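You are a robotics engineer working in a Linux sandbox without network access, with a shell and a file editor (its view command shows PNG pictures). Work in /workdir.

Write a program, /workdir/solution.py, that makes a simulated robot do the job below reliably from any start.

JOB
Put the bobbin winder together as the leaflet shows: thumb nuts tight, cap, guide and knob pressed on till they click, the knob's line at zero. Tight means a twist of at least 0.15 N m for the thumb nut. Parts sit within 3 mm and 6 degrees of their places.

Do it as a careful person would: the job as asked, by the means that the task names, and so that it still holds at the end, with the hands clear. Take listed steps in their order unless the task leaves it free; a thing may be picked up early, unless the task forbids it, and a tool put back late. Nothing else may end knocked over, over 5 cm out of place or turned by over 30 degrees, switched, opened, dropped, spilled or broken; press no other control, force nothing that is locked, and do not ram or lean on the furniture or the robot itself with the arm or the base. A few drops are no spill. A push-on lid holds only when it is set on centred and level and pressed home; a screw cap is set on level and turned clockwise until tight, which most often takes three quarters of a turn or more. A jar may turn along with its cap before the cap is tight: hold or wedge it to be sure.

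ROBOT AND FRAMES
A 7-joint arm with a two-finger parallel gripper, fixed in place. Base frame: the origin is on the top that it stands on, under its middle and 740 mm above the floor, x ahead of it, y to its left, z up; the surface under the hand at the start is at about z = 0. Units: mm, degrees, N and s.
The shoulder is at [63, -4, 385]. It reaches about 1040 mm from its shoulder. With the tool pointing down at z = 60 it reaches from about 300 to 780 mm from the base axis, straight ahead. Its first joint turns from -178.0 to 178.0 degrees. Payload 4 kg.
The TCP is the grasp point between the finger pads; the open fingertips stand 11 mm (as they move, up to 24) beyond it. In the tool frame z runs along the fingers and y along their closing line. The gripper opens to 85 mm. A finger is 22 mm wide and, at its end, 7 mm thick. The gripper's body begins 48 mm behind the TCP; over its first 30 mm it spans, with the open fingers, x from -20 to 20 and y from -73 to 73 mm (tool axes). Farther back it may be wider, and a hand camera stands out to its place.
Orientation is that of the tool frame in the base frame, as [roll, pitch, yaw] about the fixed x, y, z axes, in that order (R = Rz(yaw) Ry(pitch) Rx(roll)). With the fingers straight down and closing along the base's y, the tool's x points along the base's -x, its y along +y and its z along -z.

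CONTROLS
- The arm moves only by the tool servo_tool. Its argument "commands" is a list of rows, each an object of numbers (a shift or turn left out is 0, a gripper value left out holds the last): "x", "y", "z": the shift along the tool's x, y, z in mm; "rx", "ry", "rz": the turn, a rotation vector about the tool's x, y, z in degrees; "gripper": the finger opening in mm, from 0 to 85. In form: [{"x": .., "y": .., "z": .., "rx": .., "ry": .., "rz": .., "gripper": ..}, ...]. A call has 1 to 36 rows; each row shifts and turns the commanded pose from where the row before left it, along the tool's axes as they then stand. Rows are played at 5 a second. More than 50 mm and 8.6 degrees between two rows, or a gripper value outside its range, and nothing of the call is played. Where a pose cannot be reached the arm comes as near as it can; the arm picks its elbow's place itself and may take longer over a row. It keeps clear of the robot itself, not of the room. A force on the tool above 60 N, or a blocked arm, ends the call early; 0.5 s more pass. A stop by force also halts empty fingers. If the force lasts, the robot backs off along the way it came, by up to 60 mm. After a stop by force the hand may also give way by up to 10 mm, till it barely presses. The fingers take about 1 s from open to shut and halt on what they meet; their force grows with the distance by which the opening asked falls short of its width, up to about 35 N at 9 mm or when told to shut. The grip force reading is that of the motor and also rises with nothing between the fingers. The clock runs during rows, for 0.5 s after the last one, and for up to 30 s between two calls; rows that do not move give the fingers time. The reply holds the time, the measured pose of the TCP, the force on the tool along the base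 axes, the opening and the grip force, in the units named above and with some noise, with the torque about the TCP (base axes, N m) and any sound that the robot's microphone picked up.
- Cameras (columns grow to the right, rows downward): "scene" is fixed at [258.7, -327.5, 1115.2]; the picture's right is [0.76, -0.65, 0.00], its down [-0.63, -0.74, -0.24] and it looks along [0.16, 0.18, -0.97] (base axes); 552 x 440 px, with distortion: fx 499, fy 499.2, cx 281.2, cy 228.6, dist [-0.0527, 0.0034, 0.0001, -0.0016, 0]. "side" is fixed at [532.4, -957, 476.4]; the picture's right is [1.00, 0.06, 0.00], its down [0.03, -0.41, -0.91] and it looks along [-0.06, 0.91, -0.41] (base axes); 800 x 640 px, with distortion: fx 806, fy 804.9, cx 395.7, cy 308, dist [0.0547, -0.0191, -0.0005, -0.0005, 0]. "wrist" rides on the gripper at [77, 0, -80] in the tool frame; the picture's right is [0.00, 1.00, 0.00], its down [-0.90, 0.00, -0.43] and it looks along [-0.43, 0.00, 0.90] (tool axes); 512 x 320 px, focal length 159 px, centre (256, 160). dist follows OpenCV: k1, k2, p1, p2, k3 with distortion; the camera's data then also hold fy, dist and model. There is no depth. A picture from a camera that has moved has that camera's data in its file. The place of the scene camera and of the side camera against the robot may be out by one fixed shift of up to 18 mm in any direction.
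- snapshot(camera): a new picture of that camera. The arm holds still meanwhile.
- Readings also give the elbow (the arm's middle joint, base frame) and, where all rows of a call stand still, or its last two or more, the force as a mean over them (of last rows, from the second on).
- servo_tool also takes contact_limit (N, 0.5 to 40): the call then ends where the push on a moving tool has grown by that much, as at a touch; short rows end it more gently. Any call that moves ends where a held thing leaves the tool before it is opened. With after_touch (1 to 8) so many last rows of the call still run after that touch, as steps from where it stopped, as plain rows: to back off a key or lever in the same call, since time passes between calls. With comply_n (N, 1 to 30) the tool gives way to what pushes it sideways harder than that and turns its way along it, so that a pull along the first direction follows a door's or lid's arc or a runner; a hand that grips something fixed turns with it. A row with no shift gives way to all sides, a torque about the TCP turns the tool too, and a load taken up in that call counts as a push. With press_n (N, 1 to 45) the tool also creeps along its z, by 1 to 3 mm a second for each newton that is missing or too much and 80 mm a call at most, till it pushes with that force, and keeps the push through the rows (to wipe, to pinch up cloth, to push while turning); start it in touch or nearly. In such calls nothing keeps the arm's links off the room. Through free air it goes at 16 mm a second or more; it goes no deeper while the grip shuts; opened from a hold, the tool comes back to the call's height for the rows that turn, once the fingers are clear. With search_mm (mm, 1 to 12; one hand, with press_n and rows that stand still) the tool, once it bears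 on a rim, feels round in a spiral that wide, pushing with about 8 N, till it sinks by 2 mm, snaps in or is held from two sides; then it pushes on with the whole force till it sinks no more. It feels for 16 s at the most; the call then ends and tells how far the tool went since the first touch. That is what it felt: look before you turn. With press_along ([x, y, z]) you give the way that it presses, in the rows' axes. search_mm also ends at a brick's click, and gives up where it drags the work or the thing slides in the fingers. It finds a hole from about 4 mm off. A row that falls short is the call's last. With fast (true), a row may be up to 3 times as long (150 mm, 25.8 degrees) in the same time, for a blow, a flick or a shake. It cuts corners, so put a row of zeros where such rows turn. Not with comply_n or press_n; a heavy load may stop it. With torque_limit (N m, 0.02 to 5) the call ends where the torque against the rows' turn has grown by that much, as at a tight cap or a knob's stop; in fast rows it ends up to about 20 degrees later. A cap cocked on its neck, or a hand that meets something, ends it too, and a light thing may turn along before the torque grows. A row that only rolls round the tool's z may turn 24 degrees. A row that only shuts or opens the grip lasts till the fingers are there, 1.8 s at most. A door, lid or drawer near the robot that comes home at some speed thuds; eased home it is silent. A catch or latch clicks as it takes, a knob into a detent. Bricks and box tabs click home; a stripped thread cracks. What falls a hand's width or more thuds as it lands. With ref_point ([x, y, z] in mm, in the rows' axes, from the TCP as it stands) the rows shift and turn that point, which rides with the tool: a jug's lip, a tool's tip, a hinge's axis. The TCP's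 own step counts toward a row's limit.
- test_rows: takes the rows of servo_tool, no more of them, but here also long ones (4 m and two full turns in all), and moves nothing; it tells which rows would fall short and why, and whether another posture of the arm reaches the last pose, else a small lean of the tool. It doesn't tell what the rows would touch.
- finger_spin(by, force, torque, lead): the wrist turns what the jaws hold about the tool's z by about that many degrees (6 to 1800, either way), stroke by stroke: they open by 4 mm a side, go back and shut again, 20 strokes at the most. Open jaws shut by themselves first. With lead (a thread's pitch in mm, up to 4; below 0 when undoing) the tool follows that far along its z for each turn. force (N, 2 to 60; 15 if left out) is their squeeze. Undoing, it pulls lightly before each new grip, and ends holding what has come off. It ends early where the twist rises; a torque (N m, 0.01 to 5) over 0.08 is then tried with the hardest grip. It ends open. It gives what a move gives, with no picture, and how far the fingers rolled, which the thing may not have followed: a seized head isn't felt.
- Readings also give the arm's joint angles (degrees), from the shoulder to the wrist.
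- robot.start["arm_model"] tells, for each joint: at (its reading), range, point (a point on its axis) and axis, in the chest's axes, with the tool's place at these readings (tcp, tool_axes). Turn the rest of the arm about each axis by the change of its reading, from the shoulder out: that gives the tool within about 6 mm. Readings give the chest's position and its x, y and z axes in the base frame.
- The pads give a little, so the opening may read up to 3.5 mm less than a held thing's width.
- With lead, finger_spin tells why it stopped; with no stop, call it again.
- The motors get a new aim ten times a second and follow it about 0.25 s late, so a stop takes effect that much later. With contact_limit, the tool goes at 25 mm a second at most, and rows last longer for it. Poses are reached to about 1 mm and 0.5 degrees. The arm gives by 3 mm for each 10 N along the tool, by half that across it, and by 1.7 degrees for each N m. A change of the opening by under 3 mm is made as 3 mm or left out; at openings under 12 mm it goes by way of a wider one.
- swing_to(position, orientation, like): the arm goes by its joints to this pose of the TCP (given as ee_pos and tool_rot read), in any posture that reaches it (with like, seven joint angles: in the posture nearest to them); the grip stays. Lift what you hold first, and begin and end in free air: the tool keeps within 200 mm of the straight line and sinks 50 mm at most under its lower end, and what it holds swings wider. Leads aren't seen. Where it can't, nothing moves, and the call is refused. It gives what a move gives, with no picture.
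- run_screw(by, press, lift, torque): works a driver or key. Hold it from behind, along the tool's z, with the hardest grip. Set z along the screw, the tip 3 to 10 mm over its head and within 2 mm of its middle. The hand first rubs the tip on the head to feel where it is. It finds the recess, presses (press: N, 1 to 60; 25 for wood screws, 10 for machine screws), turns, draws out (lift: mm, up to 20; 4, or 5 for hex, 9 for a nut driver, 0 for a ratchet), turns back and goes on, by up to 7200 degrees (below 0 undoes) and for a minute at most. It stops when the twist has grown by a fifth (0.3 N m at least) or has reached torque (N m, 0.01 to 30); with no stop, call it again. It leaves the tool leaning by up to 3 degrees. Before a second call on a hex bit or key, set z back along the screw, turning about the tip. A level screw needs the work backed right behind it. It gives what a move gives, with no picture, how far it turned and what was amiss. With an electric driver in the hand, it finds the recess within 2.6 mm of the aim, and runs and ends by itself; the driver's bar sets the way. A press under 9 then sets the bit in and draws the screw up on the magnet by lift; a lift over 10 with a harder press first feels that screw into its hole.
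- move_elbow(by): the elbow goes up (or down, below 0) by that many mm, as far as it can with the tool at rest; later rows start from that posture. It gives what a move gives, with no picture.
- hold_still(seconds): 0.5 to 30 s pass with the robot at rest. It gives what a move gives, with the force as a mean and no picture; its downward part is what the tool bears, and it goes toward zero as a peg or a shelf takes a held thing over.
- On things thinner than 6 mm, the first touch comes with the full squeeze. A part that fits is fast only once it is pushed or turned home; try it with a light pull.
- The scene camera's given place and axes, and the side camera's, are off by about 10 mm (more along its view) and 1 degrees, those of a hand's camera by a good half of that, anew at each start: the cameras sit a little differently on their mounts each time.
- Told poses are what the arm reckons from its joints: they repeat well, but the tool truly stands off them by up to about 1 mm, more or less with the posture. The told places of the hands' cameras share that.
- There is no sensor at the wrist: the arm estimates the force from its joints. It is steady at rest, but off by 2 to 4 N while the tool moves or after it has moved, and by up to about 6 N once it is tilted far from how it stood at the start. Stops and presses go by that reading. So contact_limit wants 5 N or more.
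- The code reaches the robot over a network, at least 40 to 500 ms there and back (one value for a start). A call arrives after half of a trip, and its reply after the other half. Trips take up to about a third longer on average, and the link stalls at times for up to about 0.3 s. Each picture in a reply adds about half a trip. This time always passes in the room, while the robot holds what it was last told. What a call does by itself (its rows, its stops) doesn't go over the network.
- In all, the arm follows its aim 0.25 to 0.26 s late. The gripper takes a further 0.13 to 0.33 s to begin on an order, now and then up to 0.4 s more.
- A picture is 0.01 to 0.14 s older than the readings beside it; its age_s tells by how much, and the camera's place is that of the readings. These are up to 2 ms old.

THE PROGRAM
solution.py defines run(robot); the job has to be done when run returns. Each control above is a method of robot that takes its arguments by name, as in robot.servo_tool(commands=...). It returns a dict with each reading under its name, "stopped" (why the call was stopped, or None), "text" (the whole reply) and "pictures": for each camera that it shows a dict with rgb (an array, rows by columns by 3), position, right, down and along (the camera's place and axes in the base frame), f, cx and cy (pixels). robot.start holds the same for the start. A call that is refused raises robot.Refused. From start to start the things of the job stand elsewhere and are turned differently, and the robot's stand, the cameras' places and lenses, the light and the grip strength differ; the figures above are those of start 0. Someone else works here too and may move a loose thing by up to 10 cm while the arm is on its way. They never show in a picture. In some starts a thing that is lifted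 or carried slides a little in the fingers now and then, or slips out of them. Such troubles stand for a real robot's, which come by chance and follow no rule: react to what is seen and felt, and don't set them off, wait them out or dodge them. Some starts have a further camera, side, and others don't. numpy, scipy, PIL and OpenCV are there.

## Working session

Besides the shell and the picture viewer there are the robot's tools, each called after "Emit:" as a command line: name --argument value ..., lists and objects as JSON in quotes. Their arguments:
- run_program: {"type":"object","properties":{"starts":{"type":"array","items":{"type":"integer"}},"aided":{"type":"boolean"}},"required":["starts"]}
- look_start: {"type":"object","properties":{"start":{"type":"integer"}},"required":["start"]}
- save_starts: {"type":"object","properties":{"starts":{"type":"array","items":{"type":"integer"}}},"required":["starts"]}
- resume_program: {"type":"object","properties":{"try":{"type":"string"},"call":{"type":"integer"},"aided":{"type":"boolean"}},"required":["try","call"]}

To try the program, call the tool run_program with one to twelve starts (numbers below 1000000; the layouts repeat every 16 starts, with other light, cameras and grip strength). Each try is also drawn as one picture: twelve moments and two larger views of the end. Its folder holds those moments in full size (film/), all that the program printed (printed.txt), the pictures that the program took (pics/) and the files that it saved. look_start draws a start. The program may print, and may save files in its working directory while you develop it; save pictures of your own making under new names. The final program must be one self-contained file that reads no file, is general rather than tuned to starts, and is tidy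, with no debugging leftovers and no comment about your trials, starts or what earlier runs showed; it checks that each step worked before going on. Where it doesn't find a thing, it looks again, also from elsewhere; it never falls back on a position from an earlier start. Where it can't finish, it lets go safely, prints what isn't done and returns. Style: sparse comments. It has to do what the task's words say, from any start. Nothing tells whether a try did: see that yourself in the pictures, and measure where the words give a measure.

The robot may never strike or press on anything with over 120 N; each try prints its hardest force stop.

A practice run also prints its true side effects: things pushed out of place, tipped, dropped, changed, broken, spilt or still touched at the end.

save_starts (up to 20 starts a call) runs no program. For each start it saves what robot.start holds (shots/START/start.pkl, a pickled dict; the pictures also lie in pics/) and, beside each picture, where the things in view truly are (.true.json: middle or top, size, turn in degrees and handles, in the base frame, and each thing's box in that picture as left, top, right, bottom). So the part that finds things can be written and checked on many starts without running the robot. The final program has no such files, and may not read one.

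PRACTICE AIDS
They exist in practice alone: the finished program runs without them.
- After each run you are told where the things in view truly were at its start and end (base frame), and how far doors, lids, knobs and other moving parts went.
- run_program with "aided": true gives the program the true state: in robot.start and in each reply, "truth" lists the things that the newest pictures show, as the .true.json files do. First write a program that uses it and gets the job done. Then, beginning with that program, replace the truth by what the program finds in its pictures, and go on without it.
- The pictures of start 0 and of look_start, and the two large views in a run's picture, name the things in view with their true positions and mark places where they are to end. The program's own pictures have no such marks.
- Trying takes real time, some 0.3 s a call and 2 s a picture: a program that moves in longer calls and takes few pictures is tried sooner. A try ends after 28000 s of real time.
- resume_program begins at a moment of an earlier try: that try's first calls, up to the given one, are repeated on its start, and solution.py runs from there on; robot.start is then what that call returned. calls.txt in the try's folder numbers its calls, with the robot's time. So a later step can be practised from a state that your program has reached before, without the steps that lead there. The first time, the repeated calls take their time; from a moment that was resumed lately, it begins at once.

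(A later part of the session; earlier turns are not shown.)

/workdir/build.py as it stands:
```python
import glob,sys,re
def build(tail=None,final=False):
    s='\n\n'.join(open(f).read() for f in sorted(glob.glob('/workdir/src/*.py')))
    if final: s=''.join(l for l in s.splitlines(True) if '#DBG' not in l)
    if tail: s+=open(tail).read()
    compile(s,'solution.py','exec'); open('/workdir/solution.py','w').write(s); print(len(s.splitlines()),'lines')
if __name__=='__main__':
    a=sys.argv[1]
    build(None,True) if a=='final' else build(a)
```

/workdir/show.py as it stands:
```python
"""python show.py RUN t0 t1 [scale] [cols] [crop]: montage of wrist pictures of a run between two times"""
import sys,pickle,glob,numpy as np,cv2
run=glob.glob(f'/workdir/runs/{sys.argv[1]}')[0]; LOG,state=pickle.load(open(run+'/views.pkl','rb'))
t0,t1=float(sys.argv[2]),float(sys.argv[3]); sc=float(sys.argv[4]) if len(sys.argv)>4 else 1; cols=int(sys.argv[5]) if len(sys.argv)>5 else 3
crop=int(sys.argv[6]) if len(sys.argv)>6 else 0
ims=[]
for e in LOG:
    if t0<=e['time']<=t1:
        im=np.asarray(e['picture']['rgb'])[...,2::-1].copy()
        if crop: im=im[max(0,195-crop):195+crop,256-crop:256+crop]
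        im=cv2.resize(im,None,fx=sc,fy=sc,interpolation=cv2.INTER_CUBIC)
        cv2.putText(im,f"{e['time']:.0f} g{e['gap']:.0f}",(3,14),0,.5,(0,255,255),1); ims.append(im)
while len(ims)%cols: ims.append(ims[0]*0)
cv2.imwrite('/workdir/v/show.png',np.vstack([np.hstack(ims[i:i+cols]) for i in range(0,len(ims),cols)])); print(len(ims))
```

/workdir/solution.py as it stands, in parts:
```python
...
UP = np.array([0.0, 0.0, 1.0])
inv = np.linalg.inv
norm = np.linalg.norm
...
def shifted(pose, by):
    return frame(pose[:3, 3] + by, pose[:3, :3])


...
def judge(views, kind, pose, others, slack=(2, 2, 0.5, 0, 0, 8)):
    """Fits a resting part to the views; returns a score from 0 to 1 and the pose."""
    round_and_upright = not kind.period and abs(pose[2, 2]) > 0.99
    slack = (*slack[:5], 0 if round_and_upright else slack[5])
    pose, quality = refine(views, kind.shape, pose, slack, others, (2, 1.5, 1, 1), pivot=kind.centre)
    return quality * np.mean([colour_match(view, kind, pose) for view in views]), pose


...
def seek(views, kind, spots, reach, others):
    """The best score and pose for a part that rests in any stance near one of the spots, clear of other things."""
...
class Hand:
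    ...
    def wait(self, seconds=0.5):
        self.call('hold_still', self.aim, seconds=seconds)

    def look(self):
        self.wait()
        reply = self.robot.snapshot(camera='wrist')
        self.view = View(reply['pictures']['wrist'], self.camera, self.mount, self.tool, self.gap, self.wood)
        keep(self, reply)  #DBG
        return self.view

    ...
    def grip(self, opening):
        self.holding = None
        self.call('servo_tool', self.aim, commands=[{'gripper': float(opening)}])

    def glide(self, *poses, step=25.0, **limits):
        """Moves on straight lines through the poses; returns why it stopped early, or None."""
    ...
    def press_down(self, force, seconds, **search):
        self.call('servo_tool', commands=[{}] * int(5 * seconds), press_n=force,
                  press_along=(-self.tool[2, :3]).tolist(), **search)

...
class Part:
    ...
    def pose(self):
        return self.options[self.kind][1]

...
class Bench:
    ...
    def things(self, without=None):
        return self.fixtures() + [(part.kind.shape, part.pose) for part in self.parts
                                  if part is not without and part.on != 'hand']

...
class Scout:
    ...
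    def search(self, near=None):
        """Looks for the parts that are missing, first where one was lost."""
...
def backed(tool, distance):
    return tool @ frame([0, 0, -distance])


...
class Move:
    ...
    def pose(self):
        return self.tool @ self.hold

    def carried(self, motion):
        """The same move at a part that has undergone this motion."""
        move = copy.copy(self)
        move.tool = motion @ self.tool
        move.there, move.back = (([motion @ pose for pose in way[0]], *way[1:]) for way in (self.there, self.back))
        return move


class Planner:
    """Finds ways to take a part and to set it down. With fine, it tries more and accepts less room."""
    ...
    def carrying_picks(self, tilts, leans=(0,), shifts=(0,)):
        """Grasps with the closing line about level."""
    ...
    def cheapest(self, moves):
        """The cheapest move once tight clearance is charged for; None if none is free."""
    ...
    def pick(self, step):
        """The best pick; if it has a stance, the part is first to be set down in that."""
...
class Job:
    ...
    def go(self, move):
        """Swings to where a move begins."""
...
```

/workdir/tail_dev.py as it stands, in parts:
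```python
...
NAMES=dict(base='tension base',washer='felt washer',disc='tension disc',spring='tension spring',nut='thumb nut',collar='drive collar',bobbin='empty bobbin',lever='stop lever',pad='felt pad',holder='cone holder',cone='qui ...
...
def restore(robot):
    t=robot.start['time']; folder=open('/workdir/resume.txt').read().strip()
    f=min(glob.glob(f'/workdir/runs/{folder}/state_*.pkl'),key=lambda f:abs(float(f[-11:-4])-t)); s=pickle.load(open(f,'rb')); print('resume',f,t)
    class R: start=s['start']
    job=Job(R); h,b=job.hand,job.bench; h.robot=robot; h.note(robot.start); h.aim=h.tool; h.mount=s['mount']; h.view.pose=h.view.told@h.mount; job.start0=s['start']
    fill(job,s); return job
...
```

```bash
cd /workdir && python - <<'EOF'
import subprocess,cv2,numpy as np
ims=[]
for r,a,b in(('017_start7',462,485),('017_start9',1395,1422),('017_start11',4372,4395),('017_start7',1555,1575)):
    subprocess.run(f'python show.py {r} {a} {b} 2 4 80',shell=True); ims.append(cv2.imread('v/show.png')[:320])
cv2.imwrite('v/a.png',np.vstack(ims))
EOF
```

```text
4
4
4
4
```

View /workdir/v/a.png

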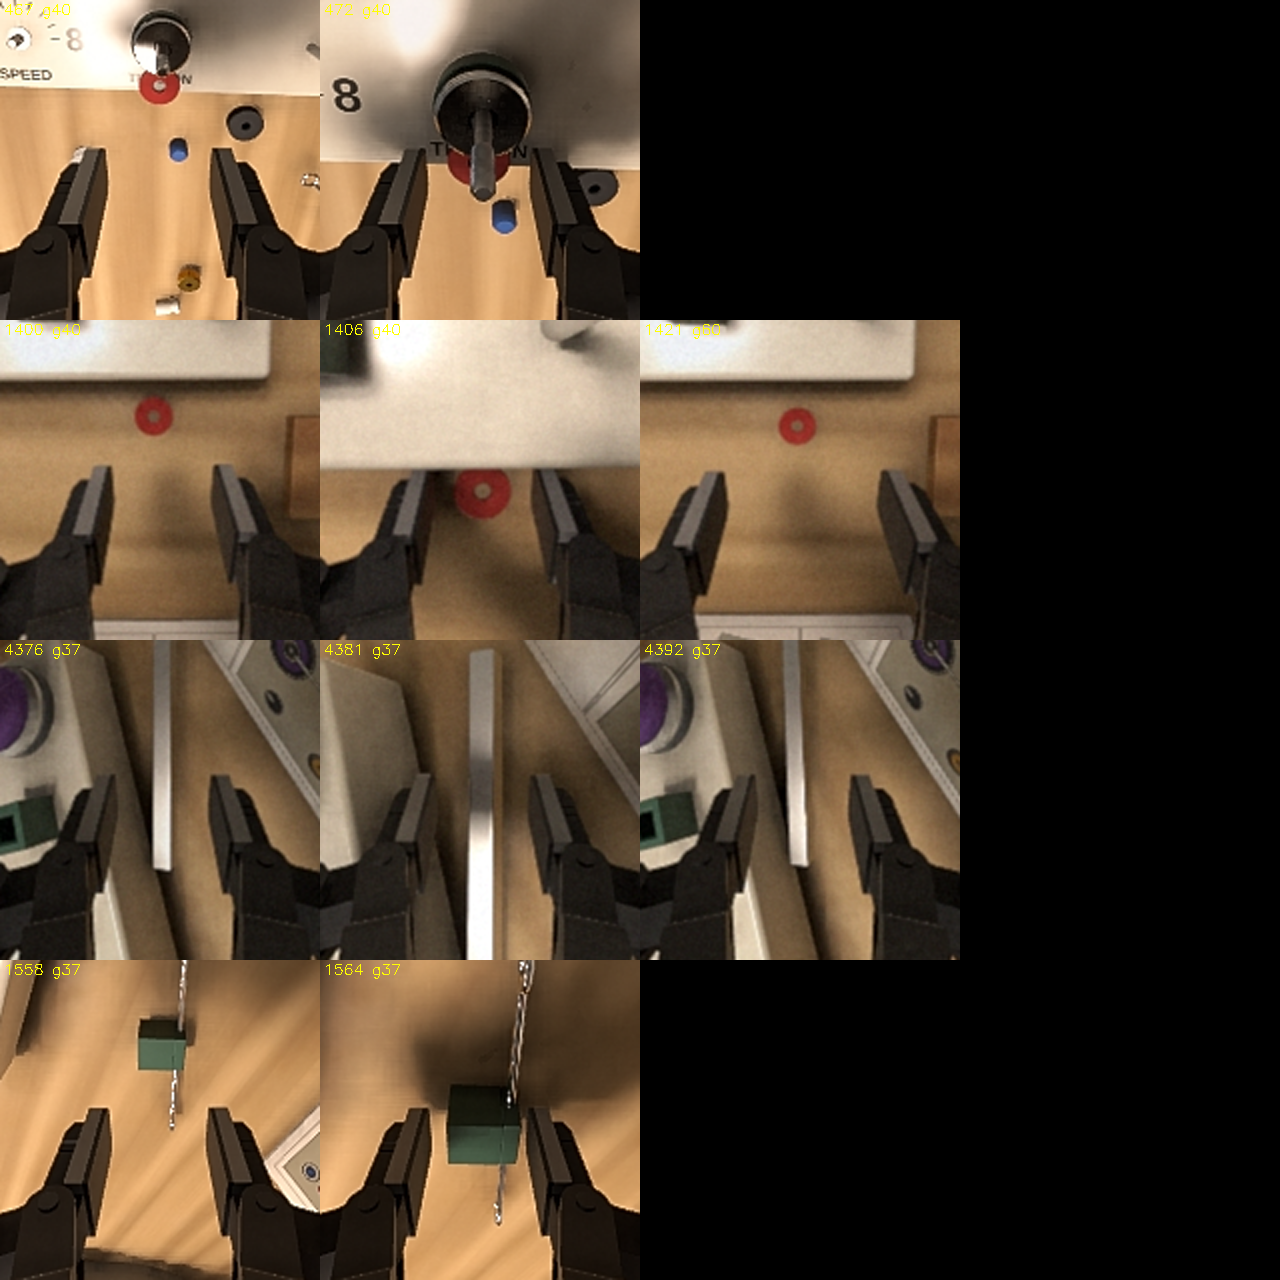

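```bash
cd /workdir && cat > ck.py <<'EOF'
"""ck.py RUN t: call number of the checkpoint nearest t"""
import sys,glob,re
run,t=sys.argv[1],float(sys.argv[2])
T=min((float(f[-11:-4]) for f in glob.glob(f'/workdir/runs/{run}/state_*.pkl')),key=lambda a:abs(a-t))
open('/workdir/resume.txt','w').write(run)
L=[l for l in open(f'/workdir/runs/{run}/calls.txt') if 'hold_still' in l]
f=lambda l:float(re.search(r'(\d+\.?\d*) s',l)[1])
print(T,min(L,key=lambda l:abs(f(l)-T)).strip()[:80])
EOF
head -3 runs/017_start15/calls.txt | cut -c1-150; python ck.py 017_start15 326
cat > x_thin.py <<'EOF'
def run(robot):
    job=restore(robot); JOB.append(job); hand,bench=job.hand,job.bench
    part=[p for p in bench.parts if p.on=='nothing' and p.kind.name=='washer'][0]
    def trial(part,tilt,press,under):
        kind=part.kind
        pl=Planner(job.scout,part); pick=pl.cheapest(pl.carrying_picks([tilt]))
        hand.grip(kind.width+9); job.go(pick); was=part.pose; v=[hand.look()]
        part.options[kind]=seek(v,kind,[part.centre*[1,1,0]],20,bench.things(part)); pick=pick.carried(part.pose@inv(was)); was=part.pose
        hand.glide(backed(pick.tool,4),step=8); v.append(hand.look())
        part.options[kind]=judge(v,kind,was,bench.things(part),(2,2,.6,0,0,4)); pick=pick.carried(part.pose@inv(was))
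        hand.glide(pick.tool,step=1.5); z0=hand.tool[2,3]
        if press: hand.press_down(press,1.6)
        z1=hand.tool[2,3]; f1=hand.reply['contact_force'][2]
        hand.grip(0 if under is None else kind.width-under); z2=hand.tool[2,3]; g2=hand.gap,hand.reply['gripper_force']
        hand.glide(shifted(hand.tool,12*UP),step=3); hand.wait(3); g3=hand.gap
        e=hand.robot.snapshot(camera='wrist'); T=[t for t in e['truth'] if NAMES[kind.name] in t['name'] and 'centre' in t and norm(np.subtract(t['centre'],part.centre))<25]
        print(kind.name,'tilt',tilt,'press',press,'under',under,'z',round(z0,1),round(z1-z0,1),round(z2-z0,1),'F',f1,'grip',g2,g3,[(np.round(inv(hand.tool)@np.r_[t['centre'],1],1)[[0,2]].tolist(),t['tilt']) for t in T])
        hand.glide(shifted(hand.tool,-10*UP),step=3); hand.grip(kind.width+9); hand.glide(backed(hand.tool,75))
    for tilt in (0,20):
        for press,under in ((0,None),(0,3),(6,None),(6,3),(12,None),(12,3)):
            try: trial(part,tilt,press,under)
            except Exception as e: print(tilt,press,under,repr(e))
EOF
python build.py tail_dev.py; cat x_thin.py >> solution.py; echo "
_p=print
def print(*a,**k):
    if 'file' in k or not str(a[0]).startswith('   '): _p(*a,**k)" >> solution.py
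```

```text
1 1.2 s servo_tool
2 3.3 s swing_to
3 6.8 s swing_to
324.4 143 324.4 s hold_still
2214 lines
```

```bash
cd /workdir && ls && cat resume.txt && cat x_thin.py && wc -l src/*
```

```text
__pycache__
ba.py
ba0.pkl
build.py
ck.py
dev.py
dg.py
dv.sh
e1.py
e2.py
e3.py
e4.py
ed.py
fake.py
inhand.py
lg.sh
mont.py
off.py
pics
rc.py
resume.txt
runs
shots
show.py
solution.py
src
src_old1
src_old2
src_old3
start0
sv.pkl
t1.py
t10.py
t11.py
t12.py
t13.py
t14.py
t15.py
t16.py
t17.py
t18.py
t19.py
t2.py
t20.py
t21.py
t22.py
t23.py
t24.py
t25.py
t26.py
t27.py
t28.py
t29.py
t3.py
t30.py
t4.py
t5.py
t6.py
t7.py
t8.py
t9.py
tail_dev.py
tail_survey.py
tc.sh
tr.py
v
x_survey.py
x_thin.py
xl.py
017_start15def run(robot):
    job=restore(robot); JOB.append(job); hand,bench=job.hand,job.bench
    part=[p for p in bench.parts if p.on=='nothing' and p.kind.name=='washer'][0]
    def trial(part,tilt,press,under):
        kind=part.kind
        pl=Planner(job.scout,part); pick=pl.cheapest(pl.carrying_picks([tilt]))
        hand.grip(kind.width+9); job.go(pick); was=part.pose; v=[hand.look()]
        part.options[kind]=seek(v,kind,[part.centre*[1,1,0]],20,bench.things(part)); pick=pick.carried(part.pose@inv(was)); was=part.pose
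        hand.glide(backed(pick.tool,4),step=8); v.append(hand.look())
        part.options[kind]=judge(v,kind,was,bench.things(part),(2,2,.6,0,0,4)); pick=pick.carried(part.pose@inv(was))
        hand.glide(pick.tool,step=1.5); z0=hand.tool[2,3]
        if press: hand.press_down(press,1.6)
        z1=hand.tool[2,3]; f1=hand.reply['contact_force'][2]
        hand.grip(0 if under is None else kind.width-under); z2=hand.tool[2,3]; g2=hand.gap,hand.reply['gripper_force']
        hand.glide(shifted(hand.tool,12*UP),step=3); hand.wait(3); g3=hand.gap
        e=hand.robot.snapshot(camera='wrist'); T=[t for t in e['truth'] if NAMES[kind.name] in t['name'] and 'centre' in t and norm(np.subtract(t['centre'],part.centre))<25]
        print(kind.name,'tilt',tilt,'press',press,'under',under,'z',round(z0,1),round(z1-z0,1),round(z2-z0,1),'F',f1,'grip',g2,g3,[(np.round(inv(hand.tool)@np.r_[t['centre'],1],1)[[0,2]].tolist(),t['tilt']) for t in T])
        hand.glide(shifted(hand.tool,-10*UP),step=3); hand.grip(kind.width+9); hand.glide(backed(hand.tool,75))
    for tilt in (0,20):
        for press,under in ((0,None),(0,3),(6,None),(6,3),(12,None),(12,3)):
            try: trial(part,tilt,press,under)
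            except Exception as e: print(tilt,press,under,repr(e))
    80 src/a_base.py
   130 src/b_shapes.py
   134 src/c_models.py
   237 src/d_vision.py
   275 src/e_finding.py
   309 src/f_arm.py
   213 src/g_bench.py
   150 src/h_scout.py
   227 src/i_grasps.py
   372 src/j_job.py
  2127 total
```

Emit:
resume_program --try "017_start15" --call 143 --aided true

```text
start 15: the program ran to its end; ended at 674 s after 190 calls; force stops 0; side effects: none; picture: runs/018_start15/film.png
truly, at the start (base frame, mm): winder housing middle [156.0, -243.0, 58.0], turned -178.0 degrees; tension base middle [340.0, -305.0, 5.0], turned 85.0 degrees; felt washer middle [368.0, 62.0, 26.0], turned -89.0 degrees; tension disc middle [368.0, 122.0, 26.0], turned -89.0 degrees; tension disc middle [369.0, 2.0, 26.0], turned -89.0 degrees; felt washer middle [370.0, -58.0, 26.0], turned -89.0 degrees; tension spring middle [466.0, -38.0, 8.0], turned 87.0 degrees; stop lever middle [382.0, -455.0, 5.0], turned 59.0 degrees; drive collar middle [216.0, -409.0, 5.0], turned 28.0 degrees; empty bobbin middle [40.0, -479.0, 6.0], turned 52.0 degrees; felt pad middle [360.0, -200.0, 5.0], turned 115.0 degrees; cone holder middle [219.0, -103.0, 21.0], turned -27.0 degrees; quilting thread cone middle [277.0, 130.0, 50.0], turned -93.0 degrees; square mast middle [367.0, 172.0, 89.0], turned -89.0 degrees; eyelet bar middle [401.0, -663.0, 14.0], turned -18.0 degrees; thumb nut middle [285.0, -49.0, 7.0], turned 88.0 degrees
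truly, at the end (base frame, mm): winder housing middle [156.0, -243.0, 58.0], turned -178.0 degrees; tension base middle [147.0, -208.0, 59.0], turned 58.0 degrees; felt washer middle [368.0, 62.0, 26.0], turned -89.0 degrees; tension disc middle [368.0, 122.0, 26.0], turned -89.0 degrees; tension disc middle [369.0, 2.0, 26.0], turned -89.0 degrees; felt washer middle [332.0, -118.0, 2.0], turned -87.0 degrees; tension spring middle [466.0, -38.0, 8.0], turned 87.0 degrees; stop lever middle [382.0, -455.0, 5.0], turned 59.0 degrees; drive collar middle [216.0, -409.0, 5.0], turned 28.0 degrees; empty bobbin middle [40.0, -479.0, 6.0], turned 52.0 degrees; felt pad middle [360.0, -200.0, 5.0], turned 115.0 degrees; cone holder middle [219.0, -103.0, 21.0], turned -27.0 degrees; quilting thread cone middle [277.0, 130.0, 50.0], turned -93.0 degrees; square mast middle [367.0, 172.0, 89.0], turned -89.0 degrees; eyelet bar middle [401.0, -663.0, 14.0], turned -18.0 degrees; thumb nut middle [285.0, -49.0, 7.0], turned 88.0 degrees
resume /workdir/runs/017_start15/state_00324.4.pkl 324.4
washer tilt 0 press 0 under None z 24.8 0.0 2.2 F 1.6 grip (0.0, 32.0) 0.0 [([-0.0, 29.7], 0)]
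washer tilt 0 press 0 under 3 z 24.4 0.0 0.1 F 0.4 grip (24.1, 11.5) 24.1 [([0.1, 23.3], 0)]
washer tilt 0 press 6 under None z 24.2 -1.2 -0.3 F 6.2 grip (24.1, 41.3) 24.1 [([0.2, 22.9], 1)]
washer tilt 0 press 6 under 3 z 24.5 -1.4 -0.5 F 4.7 grip (24.1, 12.5) 24.1 [([0.6, 22.4], 0)]
washer tilt 0 press 12 under None z 25.2 -2.0 -1.3 F 12.1 grip (24.1, 41.5) 24.1 [([0.6, 22.1], 0)]
washer tilt 0 press 12 under 3 z 24.7 -1.6 -0.8 F 12.4 grip (24.1, 15.0) 24.1 [([0.1, 22.4], 0)]
washer tilt 20 press 0 under None z 27.7 0.0 1.2 F 1.5 grip (0.0, 34.0) 0.0 [([-13.6, 36.3], 0)]
washer tilt 20 press 0 under 3 z 26.8 0.0 0.1 F 4.1 grip (24.1, 9.8) 24.1 [([-8.4, 24.4], 0)]
washer tilt 20 press 6 under None z 27.4 -1.7 -1.1 F 5.6 grip (24.1, 41.9) 24.1 [([-7.8, 23.0], 1)]
washer tilt 20 press 6 under 3 z 27.0 -1.5 -0.8 F 6.0 grip (24.4, 12.2) 24.4 [([-7.6, 22.7], 3)]
washer tilt 20 press 12 under None z 26.9 -1.6 -0.6 F 12.4 grip (24.1, 42.4) 24.1 [([-7.5, 24.1], 0)]
washer tilt 20 press 12 under 3 z 27.4 -2.1 -1.2 F 13.5 grip (24.1, 11.8) 24.1 [([-7.8, 23.1], 0)]
```

```bash
cd /workdir && cat src/j_job.py
```

```text
# ---------------------------------------------------------------- the work

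SQUASH = 10.0
TRIES = 24


class Grasp:
    """A part between the fingers; hold is its pose in the tool's frame."""

    def __init__(self, hand, part, hold, width):
        self.hand, self.part, self.kind, self.width = hand, part, part.kind, width
        self.hold = self.taken = hold

    @property
    def pose(self):
        return self.hand.tool @ self.hold

    def has_gone(self, stopped):
        if self.kind.soft:
            return self.hand.reply['gripper_force'] < 1
        return 'left the tool' in str(stopped) or self.hand.gap < 0.5 * self.width

    def measure(self, view):
        """Finds how the part now sits: as it was taken, unless its outline is no longer there.

        One picture tells little about distance, so a part that has slid is sought along gravity.
        """
        kind, tool = self.kind, view.tool
        before = tool @ self.taken
        sight = apply(before, kind.centre) - view.eye
        across = np.cross(tool[:3, 1], sight) / norm(sight)
        down = np.cross(tool[:3, 1], np.cross(tool[:3, 1], UP))
        slide = down / norm(down) if abs(down @ across) > 0.3 else across
        pivot = np.clip(apply(inv(self.taken), [0, 0, fingertip(self.width) - 4]), *kind.core_range)

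        def fitted(pose, way, swing):
            axes = np.c_[way, tool[:3, 1], np.cross(way, tool[:3, 1])]
            pose = refine([view], kind.shape, pose, (0.7, 0.5, 0.1, 0.2, swing, 0.3), axes=axes, pivot=pivot)[0]
            return pose, outer_agreement(view, kind.shape, pose)

        pose, quality = fitted(before, across, 0.3)
        hinge = frame(apply(before, pivot), tool[:3, :3])
        shifts = np.arange(-12, 14.1, 0.7)[:, None] * slide
        swung = [best_shift([view], kind.shape, hinge @ frame(rotation=turn([0, angle, 0])) @ inv(hinge) @ before, shifts)
                 for angle in range(-32, 33, 4)]
        fits = [fitted(guess, slide, 2) for guess, _ in sorted(swung, key=lambda guess: -guess[1])[:4]]
        fits.append(fitted(best_shift([view], kind.shape, before, shifts)[0], slide, 0.3))
        slid, better = max(fits, key=lambda fit: fit[1] - 0.015 * min(apart(before, fit[0])[1], 10))
        off = lambda p: np.r_[(apply(p, pivot) - apply(before, pivot)) @ tool[:3, :3], turn_of(inv(tool) @ p @ inv(self.taken))[1]].round(1)  #DBG
        print('   measure', round(quality, 2), off(pose), '|', round(better, 2), off(slid), 'SLID' * bool(quality < 0.5 and better > 0.6 and better > quality + 0.25), truth_of(JOB[0], kind, before))  #DBG
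        if quality < 0.5 and better > 0.6 and better > quality + 0.25:
            pose, quality, self.taken = slid, better, inv(tool) @ slid
        if kind.period and not kind.square:
            pose = refine([view], kind.shape, pose, (0, 0, 0, 0, 0, 5), axes=pose[:3, :3])[0]
        self.hold = inv(tool) @ pose
        if kind.soft and quality * colour_match(view, kind, pose) < 0.1:
            raise Lost('the part is no longer seen between the fingers')
        return quality


class Job:
    """Takes the parts one by one and fits them."""

    def __init__(self, robot):
        self.hand, self.bench = Hand(robot), Bench()
        self.scout = Scout(self.hand, self.bench)
        self.grasp, self.way_out, self.opening = None, [], 85.0

    def go(self, move):
        """Swings to where a move begins."""
        load = self.grasp and (self.grasp.kind.shape, self.grasp.hold)
        try:
            self.hand.travel(move.there[0][0], move.joints, self.scout.space(), load)
        except NoWay:
            self.scout.dead_ends.append(move.tool)
            raise

    def withdraw(self):
        way, self.way_out = self.way_out, []
        if way:
            self.hand.glide(*between(self.hand.aim, way[0], 10, np.inf)[:2], *way)

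    def plan(self, part, method, *arguments):
        plans = (method(Planner(self.scout, part, fine), *arguments) for fine in (False, True))
        return next(filter(None, plans), None)

    def reach_for(self, step):
        """Brings the open hand over a part for this step; returns the part and how to take it."""
        hand, bench = self.hand, self.bench
        for _ in range(6):
            if not bench.candidates():
                self.scout.search()
            if not bench.candidates():
                raise Trouble('it was not found')
            plans = ((part, self.plan(part, Planner.pick, step)) for part in bench.candidates())
            part, pick = next((plan for plan in plans if plan[1]), (bench.candidates()[0], None))
            planned = part.pose
            if pick is None or part.stirred:
                views = self.scout.views_of(part.centre, 170, 90, 3)
                (bench.settle if part.on == 'nothing' else bench.review)(part, views)
                bench.scan(views)
                continue
            print(step.kind.name, 't', hand.reply['time'], part.on, part.centre.round(), 'lean', lean_of(part.pose).round(), 'tilt', np.degrees(np.arcsin(pick.tool[2, 0])).round(), 'cost', round(pick.cost, 1), 'stage' * (pick.stance is not None))  #DBG
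            hand.grip(pick.opening)
            self.go(pick)
            views = [hand.look()]
            bench.review(part, views)
            bench.scan(views)
            if part in bench.candidates() and not part.stirred:
                if np.less(apart(planned, part.pose, part.kind.centre), (8, 12)).all():
                    return part, pick.carried(part.pose @ inv(planned))
        raise Trouble('there is no way to take it')

    def take(self, part, pick):
        hand, kind, planned = self.hand, part.kind, part.pose
        self.way_out, self.opening = [pick.there[0][0]], pick.opening
        part.misses += 1
        self.scout.dead_ends.append(pick.tool)
        views = [hand.view]
        if hand.glide(backed(pick.tool, BACK_OFF - 10), backed(pick.tool, 4), step=5, contact_limit=8):
            raise Trouble('the fingers met something')
        views.append(hand.look())
        others = self.bench.things(part)
        pose = judge(views, kind, planned, others, (2, 2, 0.6, 0, 0, 4))[1]
        near = refine(views[1:], kind.shape, pose, (0.3, 0.3, 0, 0, 0, 0), others)[1]
        print('   near', round(near, 2), (pose[:3, 3] - planned[:3, 3]).round(1), pose[2, 3].round(1), truth_of(self, kind, pose))  #DBG
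        if near < 0.3 and part.misses < 3:
            raise Trouble('the part has moved')
        pick = pick.carried(pose @ inv(planned))
        hand.glide(pick.tool, step=1.5, contact_limit=8)
        hold = inv(hand.tool) @ pick.pose
        hand.grip(pick.width - SQUASH if kind.soft else 0)
        if not -3.8 - SQUASH * kind.soft < hand.gap - pick.width < 3 or hand.reply['gripper_force'] < 3 and not kind.soft:
            raise Trouble('the part is not between the fingers')
        part.misses -= 1
        self.scout.dead_ends.pop()
        part.put(pick.pose, 'hand')
        self.grasp = Grasp(hand, part, shifted(hold, [0, -apply(hold, kind.shape.middle)[1], 0]), pick.width)
        hand.holding, self.way_out = self.grasp, pick.back[0][1:]

    def let_go(self, pose, on):
        hand = self.hand
        self.grasp.part.put(pose, on)
        self.grasp, self.way_out = None, [backed(hand.tool, BACK_OFF)]
        hand.grip(self.opening)
        self.withdraw()

    def set_down(self, step, stance):
        hand, grasp = self.hand, self.grasp
        place = self.plan(grasp.part, Planner.staging, step, grasp.hold, grasp.width, stance)
        if place is None:
            raise Trouble('there is no place to set it down')
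        self.go(place)
        grasp.measure(hand.look())
        self.opening = place.opening
        hand.glide(shifted(place.pose, 8 * UP) @ inv(grasp.hold), step=5, contact_limit=8)
        hand.glide(shifted(place.pose, -2 * UP) @ inv(grasp.hold), step=1, contact_limit=6)
        grasp.part.stirred = stance[2, 2] < 0.7 or lean_of(grasp.part.pose) > 10
        self.let_go(grasp.kind.resting(place.pose[:3, :3], apply(grasp.pose, grasp.kind.centre) * [1, 1, 0]), 'nothing')

    def sight(self, step):
        """Measures the held part and its seat in one picture; returns the pose of the seat."""
        view, grasp, bench = self.hand.look(), self.grasp, self.bench
        grasp.measure(view)
        held = [(grasp.kind.shape, grasp.pose)]
        bench.track_housing([view], held)
        return bench.housing @ step.seat

    def hover(self, step):
        """Brings the held part over its pin; returns the move that fits it."""
        grasp = self.grasp
        for _ in range(4):
            hold, housing = grasp.hold, self.bench.housing
            place = self.plan(grasp.part, Planner.fitting, step, hold, grasp.width)
            if place is None:
                break
            try:
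                self.go(place)
            except NoWay:
                continue
            self.sight(step)
            changes = np.array([apart(hold, grasp.hold), apart(housing, self.bench.housing)])
            if (changes < [4, 5]).all():
                return place
        raise Trouble('the part cannot be fitted as it is held')

    def height(self):
        """How high the foot of the held part is over that of the housing."""
        return self.grasp.pose[2, 3] - self.bench.housing[2, 3]

    def lower(self, height, step, force):
        return self.hand.glide(shifted(self.hand.aim, (height - self.height()) * UP), step=step, contact_limit=force)

    def thread(self, step):
        """Gets the held part on to its pin, or into its socket; returns how low the fingers may take it."""
        hand, grasp, kind = self.hand, self.grasp, step.kind
        place = self.hover(step)
        off = inv(self.bench.housing @ step.seat) @ place.pose
        yaw = round(heading(off[:, 0]) / kind.period) * kind.period if kind.period else heading(off[:, 0])
        self.opening = place.opening

        def at(height):
            return self.bench.housing @ step.seat @ frame((height - step.height) * UP, yaw=yaw + twist) @ inv(grasp.hold)

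        for twist in np.array([0, 2.5, -2.5, 0, 5, -5]) * kind.square:
            hand.glide(at(step.entry + 9), step=5, contact_limit=8)
            self.sight(step)
            self.way_out = [at(step.entry + HOVER)]
            err = turn([0, 0, np.random.rand() * 360]) @ [AIM_ERROR, 0, 0]; at0 = at; at = lambda h: shifted(at0(h), err)  #DBG
            hand.glide(at(step.entry + 6), at(step.entry + 3), step=3, contact_limit=8)
            stopped = hand.glide(at(step.threaded - 1.5), step=1.5, contact_limit=6)
            at = at0  #DBG
            print('   enter', twist, 'BLOCKED' * bool(stopped), round(self.height() - step.entry, 1), 'off', (inv(self.bench.housing @ step.seat) @ grasp.pose)[:2, 3].round(1), 'F', hand.reply['contact_force'])  #DBG
            if kind.soft and self.height() < step.entry - 1.5:
                return step.height + off[2, 3]
            if self.height() > max(step.threaded, step.entry - 5) and not kind.soft:
                hand.press_down(8, 1, search_mm=4)
                print('   felt', round(self.height() - step.entry, 1), 'off', (inv(self.bench.housing @ step.seat) @ grasp.pose)[:2, 3].round(1), hand.reply['stopped'], hand.reply['text'].splitlines()[-2:])  #DBG
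            if self.height() < step.threaded + 0.5:
                return step.height + off[2, 3]
            hand.glide(shifted(hand.tool, (step.entry + 9 - self.height()) * UP), step=4)
        raise Trouble('the part does not go on')

    def seat(self, step, lowest):
        """Takes a threaded part down as far as it goes freely."""
        if step.kind.soft:
            # Squeezed felt binds on the pin; eased, it slides down by itself.
            self.hand.grip(self.grasp.width - 6.5)
            self.lower(max(self.height() - 8, lowest), 2, 8)
            return False
        if self.height() > lowest + 4:
            self.lower(lowest + 3, 4, 10)
        if self.height() > lowest + 5:
            self.hand.press_down(10, 1, search_mm=2)
        if self.height() > lowest:
            self.lower(lowest - 1, 1, 6)
        quality = self.grasp.measure(self.hand.look())
        off = (inv(self.bench.housing @ step.seat) @ self.grasp.pose)[:3, 3]
        print('   down', round(self.height(), 1), 'want', round(lowest, 1), off.round(1), round(quality, 2))  #DBG
        return abs(self.height() - lowest) < 2.5 and norm(off[:2]) < 3 and quality > 0.35

    def press_home(self, step):
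        """Presses the held part on till it clicks."""
        hand, part = self.hand, self.grasp.part
        for force in (20, 30, 40):
            if not hand.clicked and not part.fast:
                hand.press_down(force, 3)
                print('   press', force, hand.clicked, self.grasp.pose[2, 3].round(1))  #DBG
        part.fast |= hand.clicked
        hand.glide(shifted(hand.tool, 0.08 * max(hand.reply['contact_force'][2], 0) * UP), step=1)

    def tighten(self):
        """Spins the held nut down till it takes the twist."""
        hand, part = self.hand, self.grasp.part
        hand.holding = None
        for _ in range(6):
            stopped = hand.call('finger_spin', by=900, force=15, torque=0.25, lead=1.0)
            print('   spun', stopped, hand.tool[:3, 3], [l for l in hand.reply['text'].splitlines() if 'rolled' in l])  #DBG
            if stopped:
                part.fast = 'torque asked' in stopped
                return

    def inspect(self, part, step):
        """Looks at a part that was left on its pin; tells whether it is home."""
        bench, kind = self.bench, part.kind
        views = [self.hand.look()]
        bench.track_housing(views)
        score, pose = bench.on_pin(part, views)
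        if score < 0.45 or not (part.fast or step.fit == 'screw'):
            views += self.scout.views_of(part.centre, 170, 90, 2)
            score, pose = bench.on_pin(part, views)
        if score < (0.2 if part.fast else 0.4):
            bench.parts.remove(part)
            raise Trouble('the part is not on its pin')
        part.put(pose, 'pin')
        off = inv(bench.housing @ step.seat) @ pose
        askew = abs((heading(off[:, 0]) + kind.period / 2) % kind.period - kind.period / 2) if kind.period else 0
        print('   inspect', round(score, 2), off[:3, 3].round(1), round(askew, 1))  #DBG
        return off[2, 3] < (4 if part.fast else 2.6) and askew < 4 and (part.fast or step.fit == 'loose')

    def advance(self, step):
        """Takes the part for this step and brings it one stage on."""
        hand = self.hand
        part, pick = self.reach_for(step)
        on_pin, hand.clicked, lowest = part.on == 'pin', False, step.height
        self.take(part, pick)
        if not on_pin:
            if hand.glide(self.way_out[0], step=4, contact_limit=15):
                raise Trouble('the part does not come away')
            self.withdraw()
            self.grasp.measure(hand.look())
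            if pick.stance is not None:
                return self.set_down(step, pick.stance)
            lowest = self.thread(step)
        if step.fit == 'loose':
            part.fast = self.seat(step, lowest)
        elif step.fit == 'click':
            if on_pin and step.kind.period:
                seat = self.bench.housing @ step.seat
                hand.glide(shifted(seat, self.grasp.pose[:3, 3] - seat[:3, 3]) @ inv(self.grasp.hold), torque_limit=0.6)
            self.press_home(step)
        elif on_pin:
            self.tighten()
        else:
            self.lower(step.entry - 8, 1, 6)
        self.let_go(part.pose if step.fit == 'screw' and on_pin else self.grasp.pose, 'pin')
        if self.inspect(part, step):
            self.bench.mount(part)

    def recover(self, trouble):
        """Gets the hand empty and into free air."""
        hand, bench, grasp = self.hand, self.bench, self.grasp
        if isinstance(trouble, Lost):
            bench.parts.remove(grasp.part)
            self.grasp, below = None, grasp.pose[:3, 3] * [1, 1, 0]
            self.withdraw()
            hand.grip(60)
            hand.wait(2)
            bench.scan([hand.look()])
            self.scout.search(below)
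        elif grasp:
            self.withdraw()
            self.set_down(bench.steps[0], np.eye(3) if grasp.pose[2, 2] > 0.7 else grasp.pose[:3, :3])
        else:
            hand.grip(self.opening)
            self.withdraw()

    def do(self, step):
        trouble = None
        for _ in range(TRIES):
            checkpoint(self) if trouble is None else None  #DBG
            try:
                if trouble:
                    trouble = self.recover(trouble)
                else:
                    self.advance(step)
            except Trouble as error:
                print('   TROUBLE', self.hand.reply['time'], error)  #DBG
                trouble = error
            if step not in self.bench.steps:
                return
        raise trouble or Trouble('it does not go home')

    def assemble(self):
        if not self.bench.surveyed:
            self.scout.survey()
            self.scout.search()
            self.bench.surveyed = True
        while self.bench.steps:
            self.do(self.bench.steps[0])

    def retire(self):
        """Puts down what may still be held and takes the hand clear."""
        hand = self.hand
        hand.holding = None
        if self.grasp:
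            hand.glide(shifted(hand.tool, -self.grasp.pose[2, 3] * UP), step=5, contact_limit=6)
            self.let_go(self.grasp.pose, 'nothing')
        hand.grip(self.opening)
        self.withdraw()
        hand.glide(shifted(hand.tool, 60 * UP), step=10, contact_limit=10)


def run(robot):
    job = Job(robot)
    try:
        job.assemble()
    except (Trouble, robot.Refused) as trouble:
        print(f'Stopped: {trouble}.')
    job.retire()
    left = [step.kind.name for step in job.bench.steps]
    print(f'Not done: {", ".join(left)}.' if left else 'The bobbin winder is assembled.')
```

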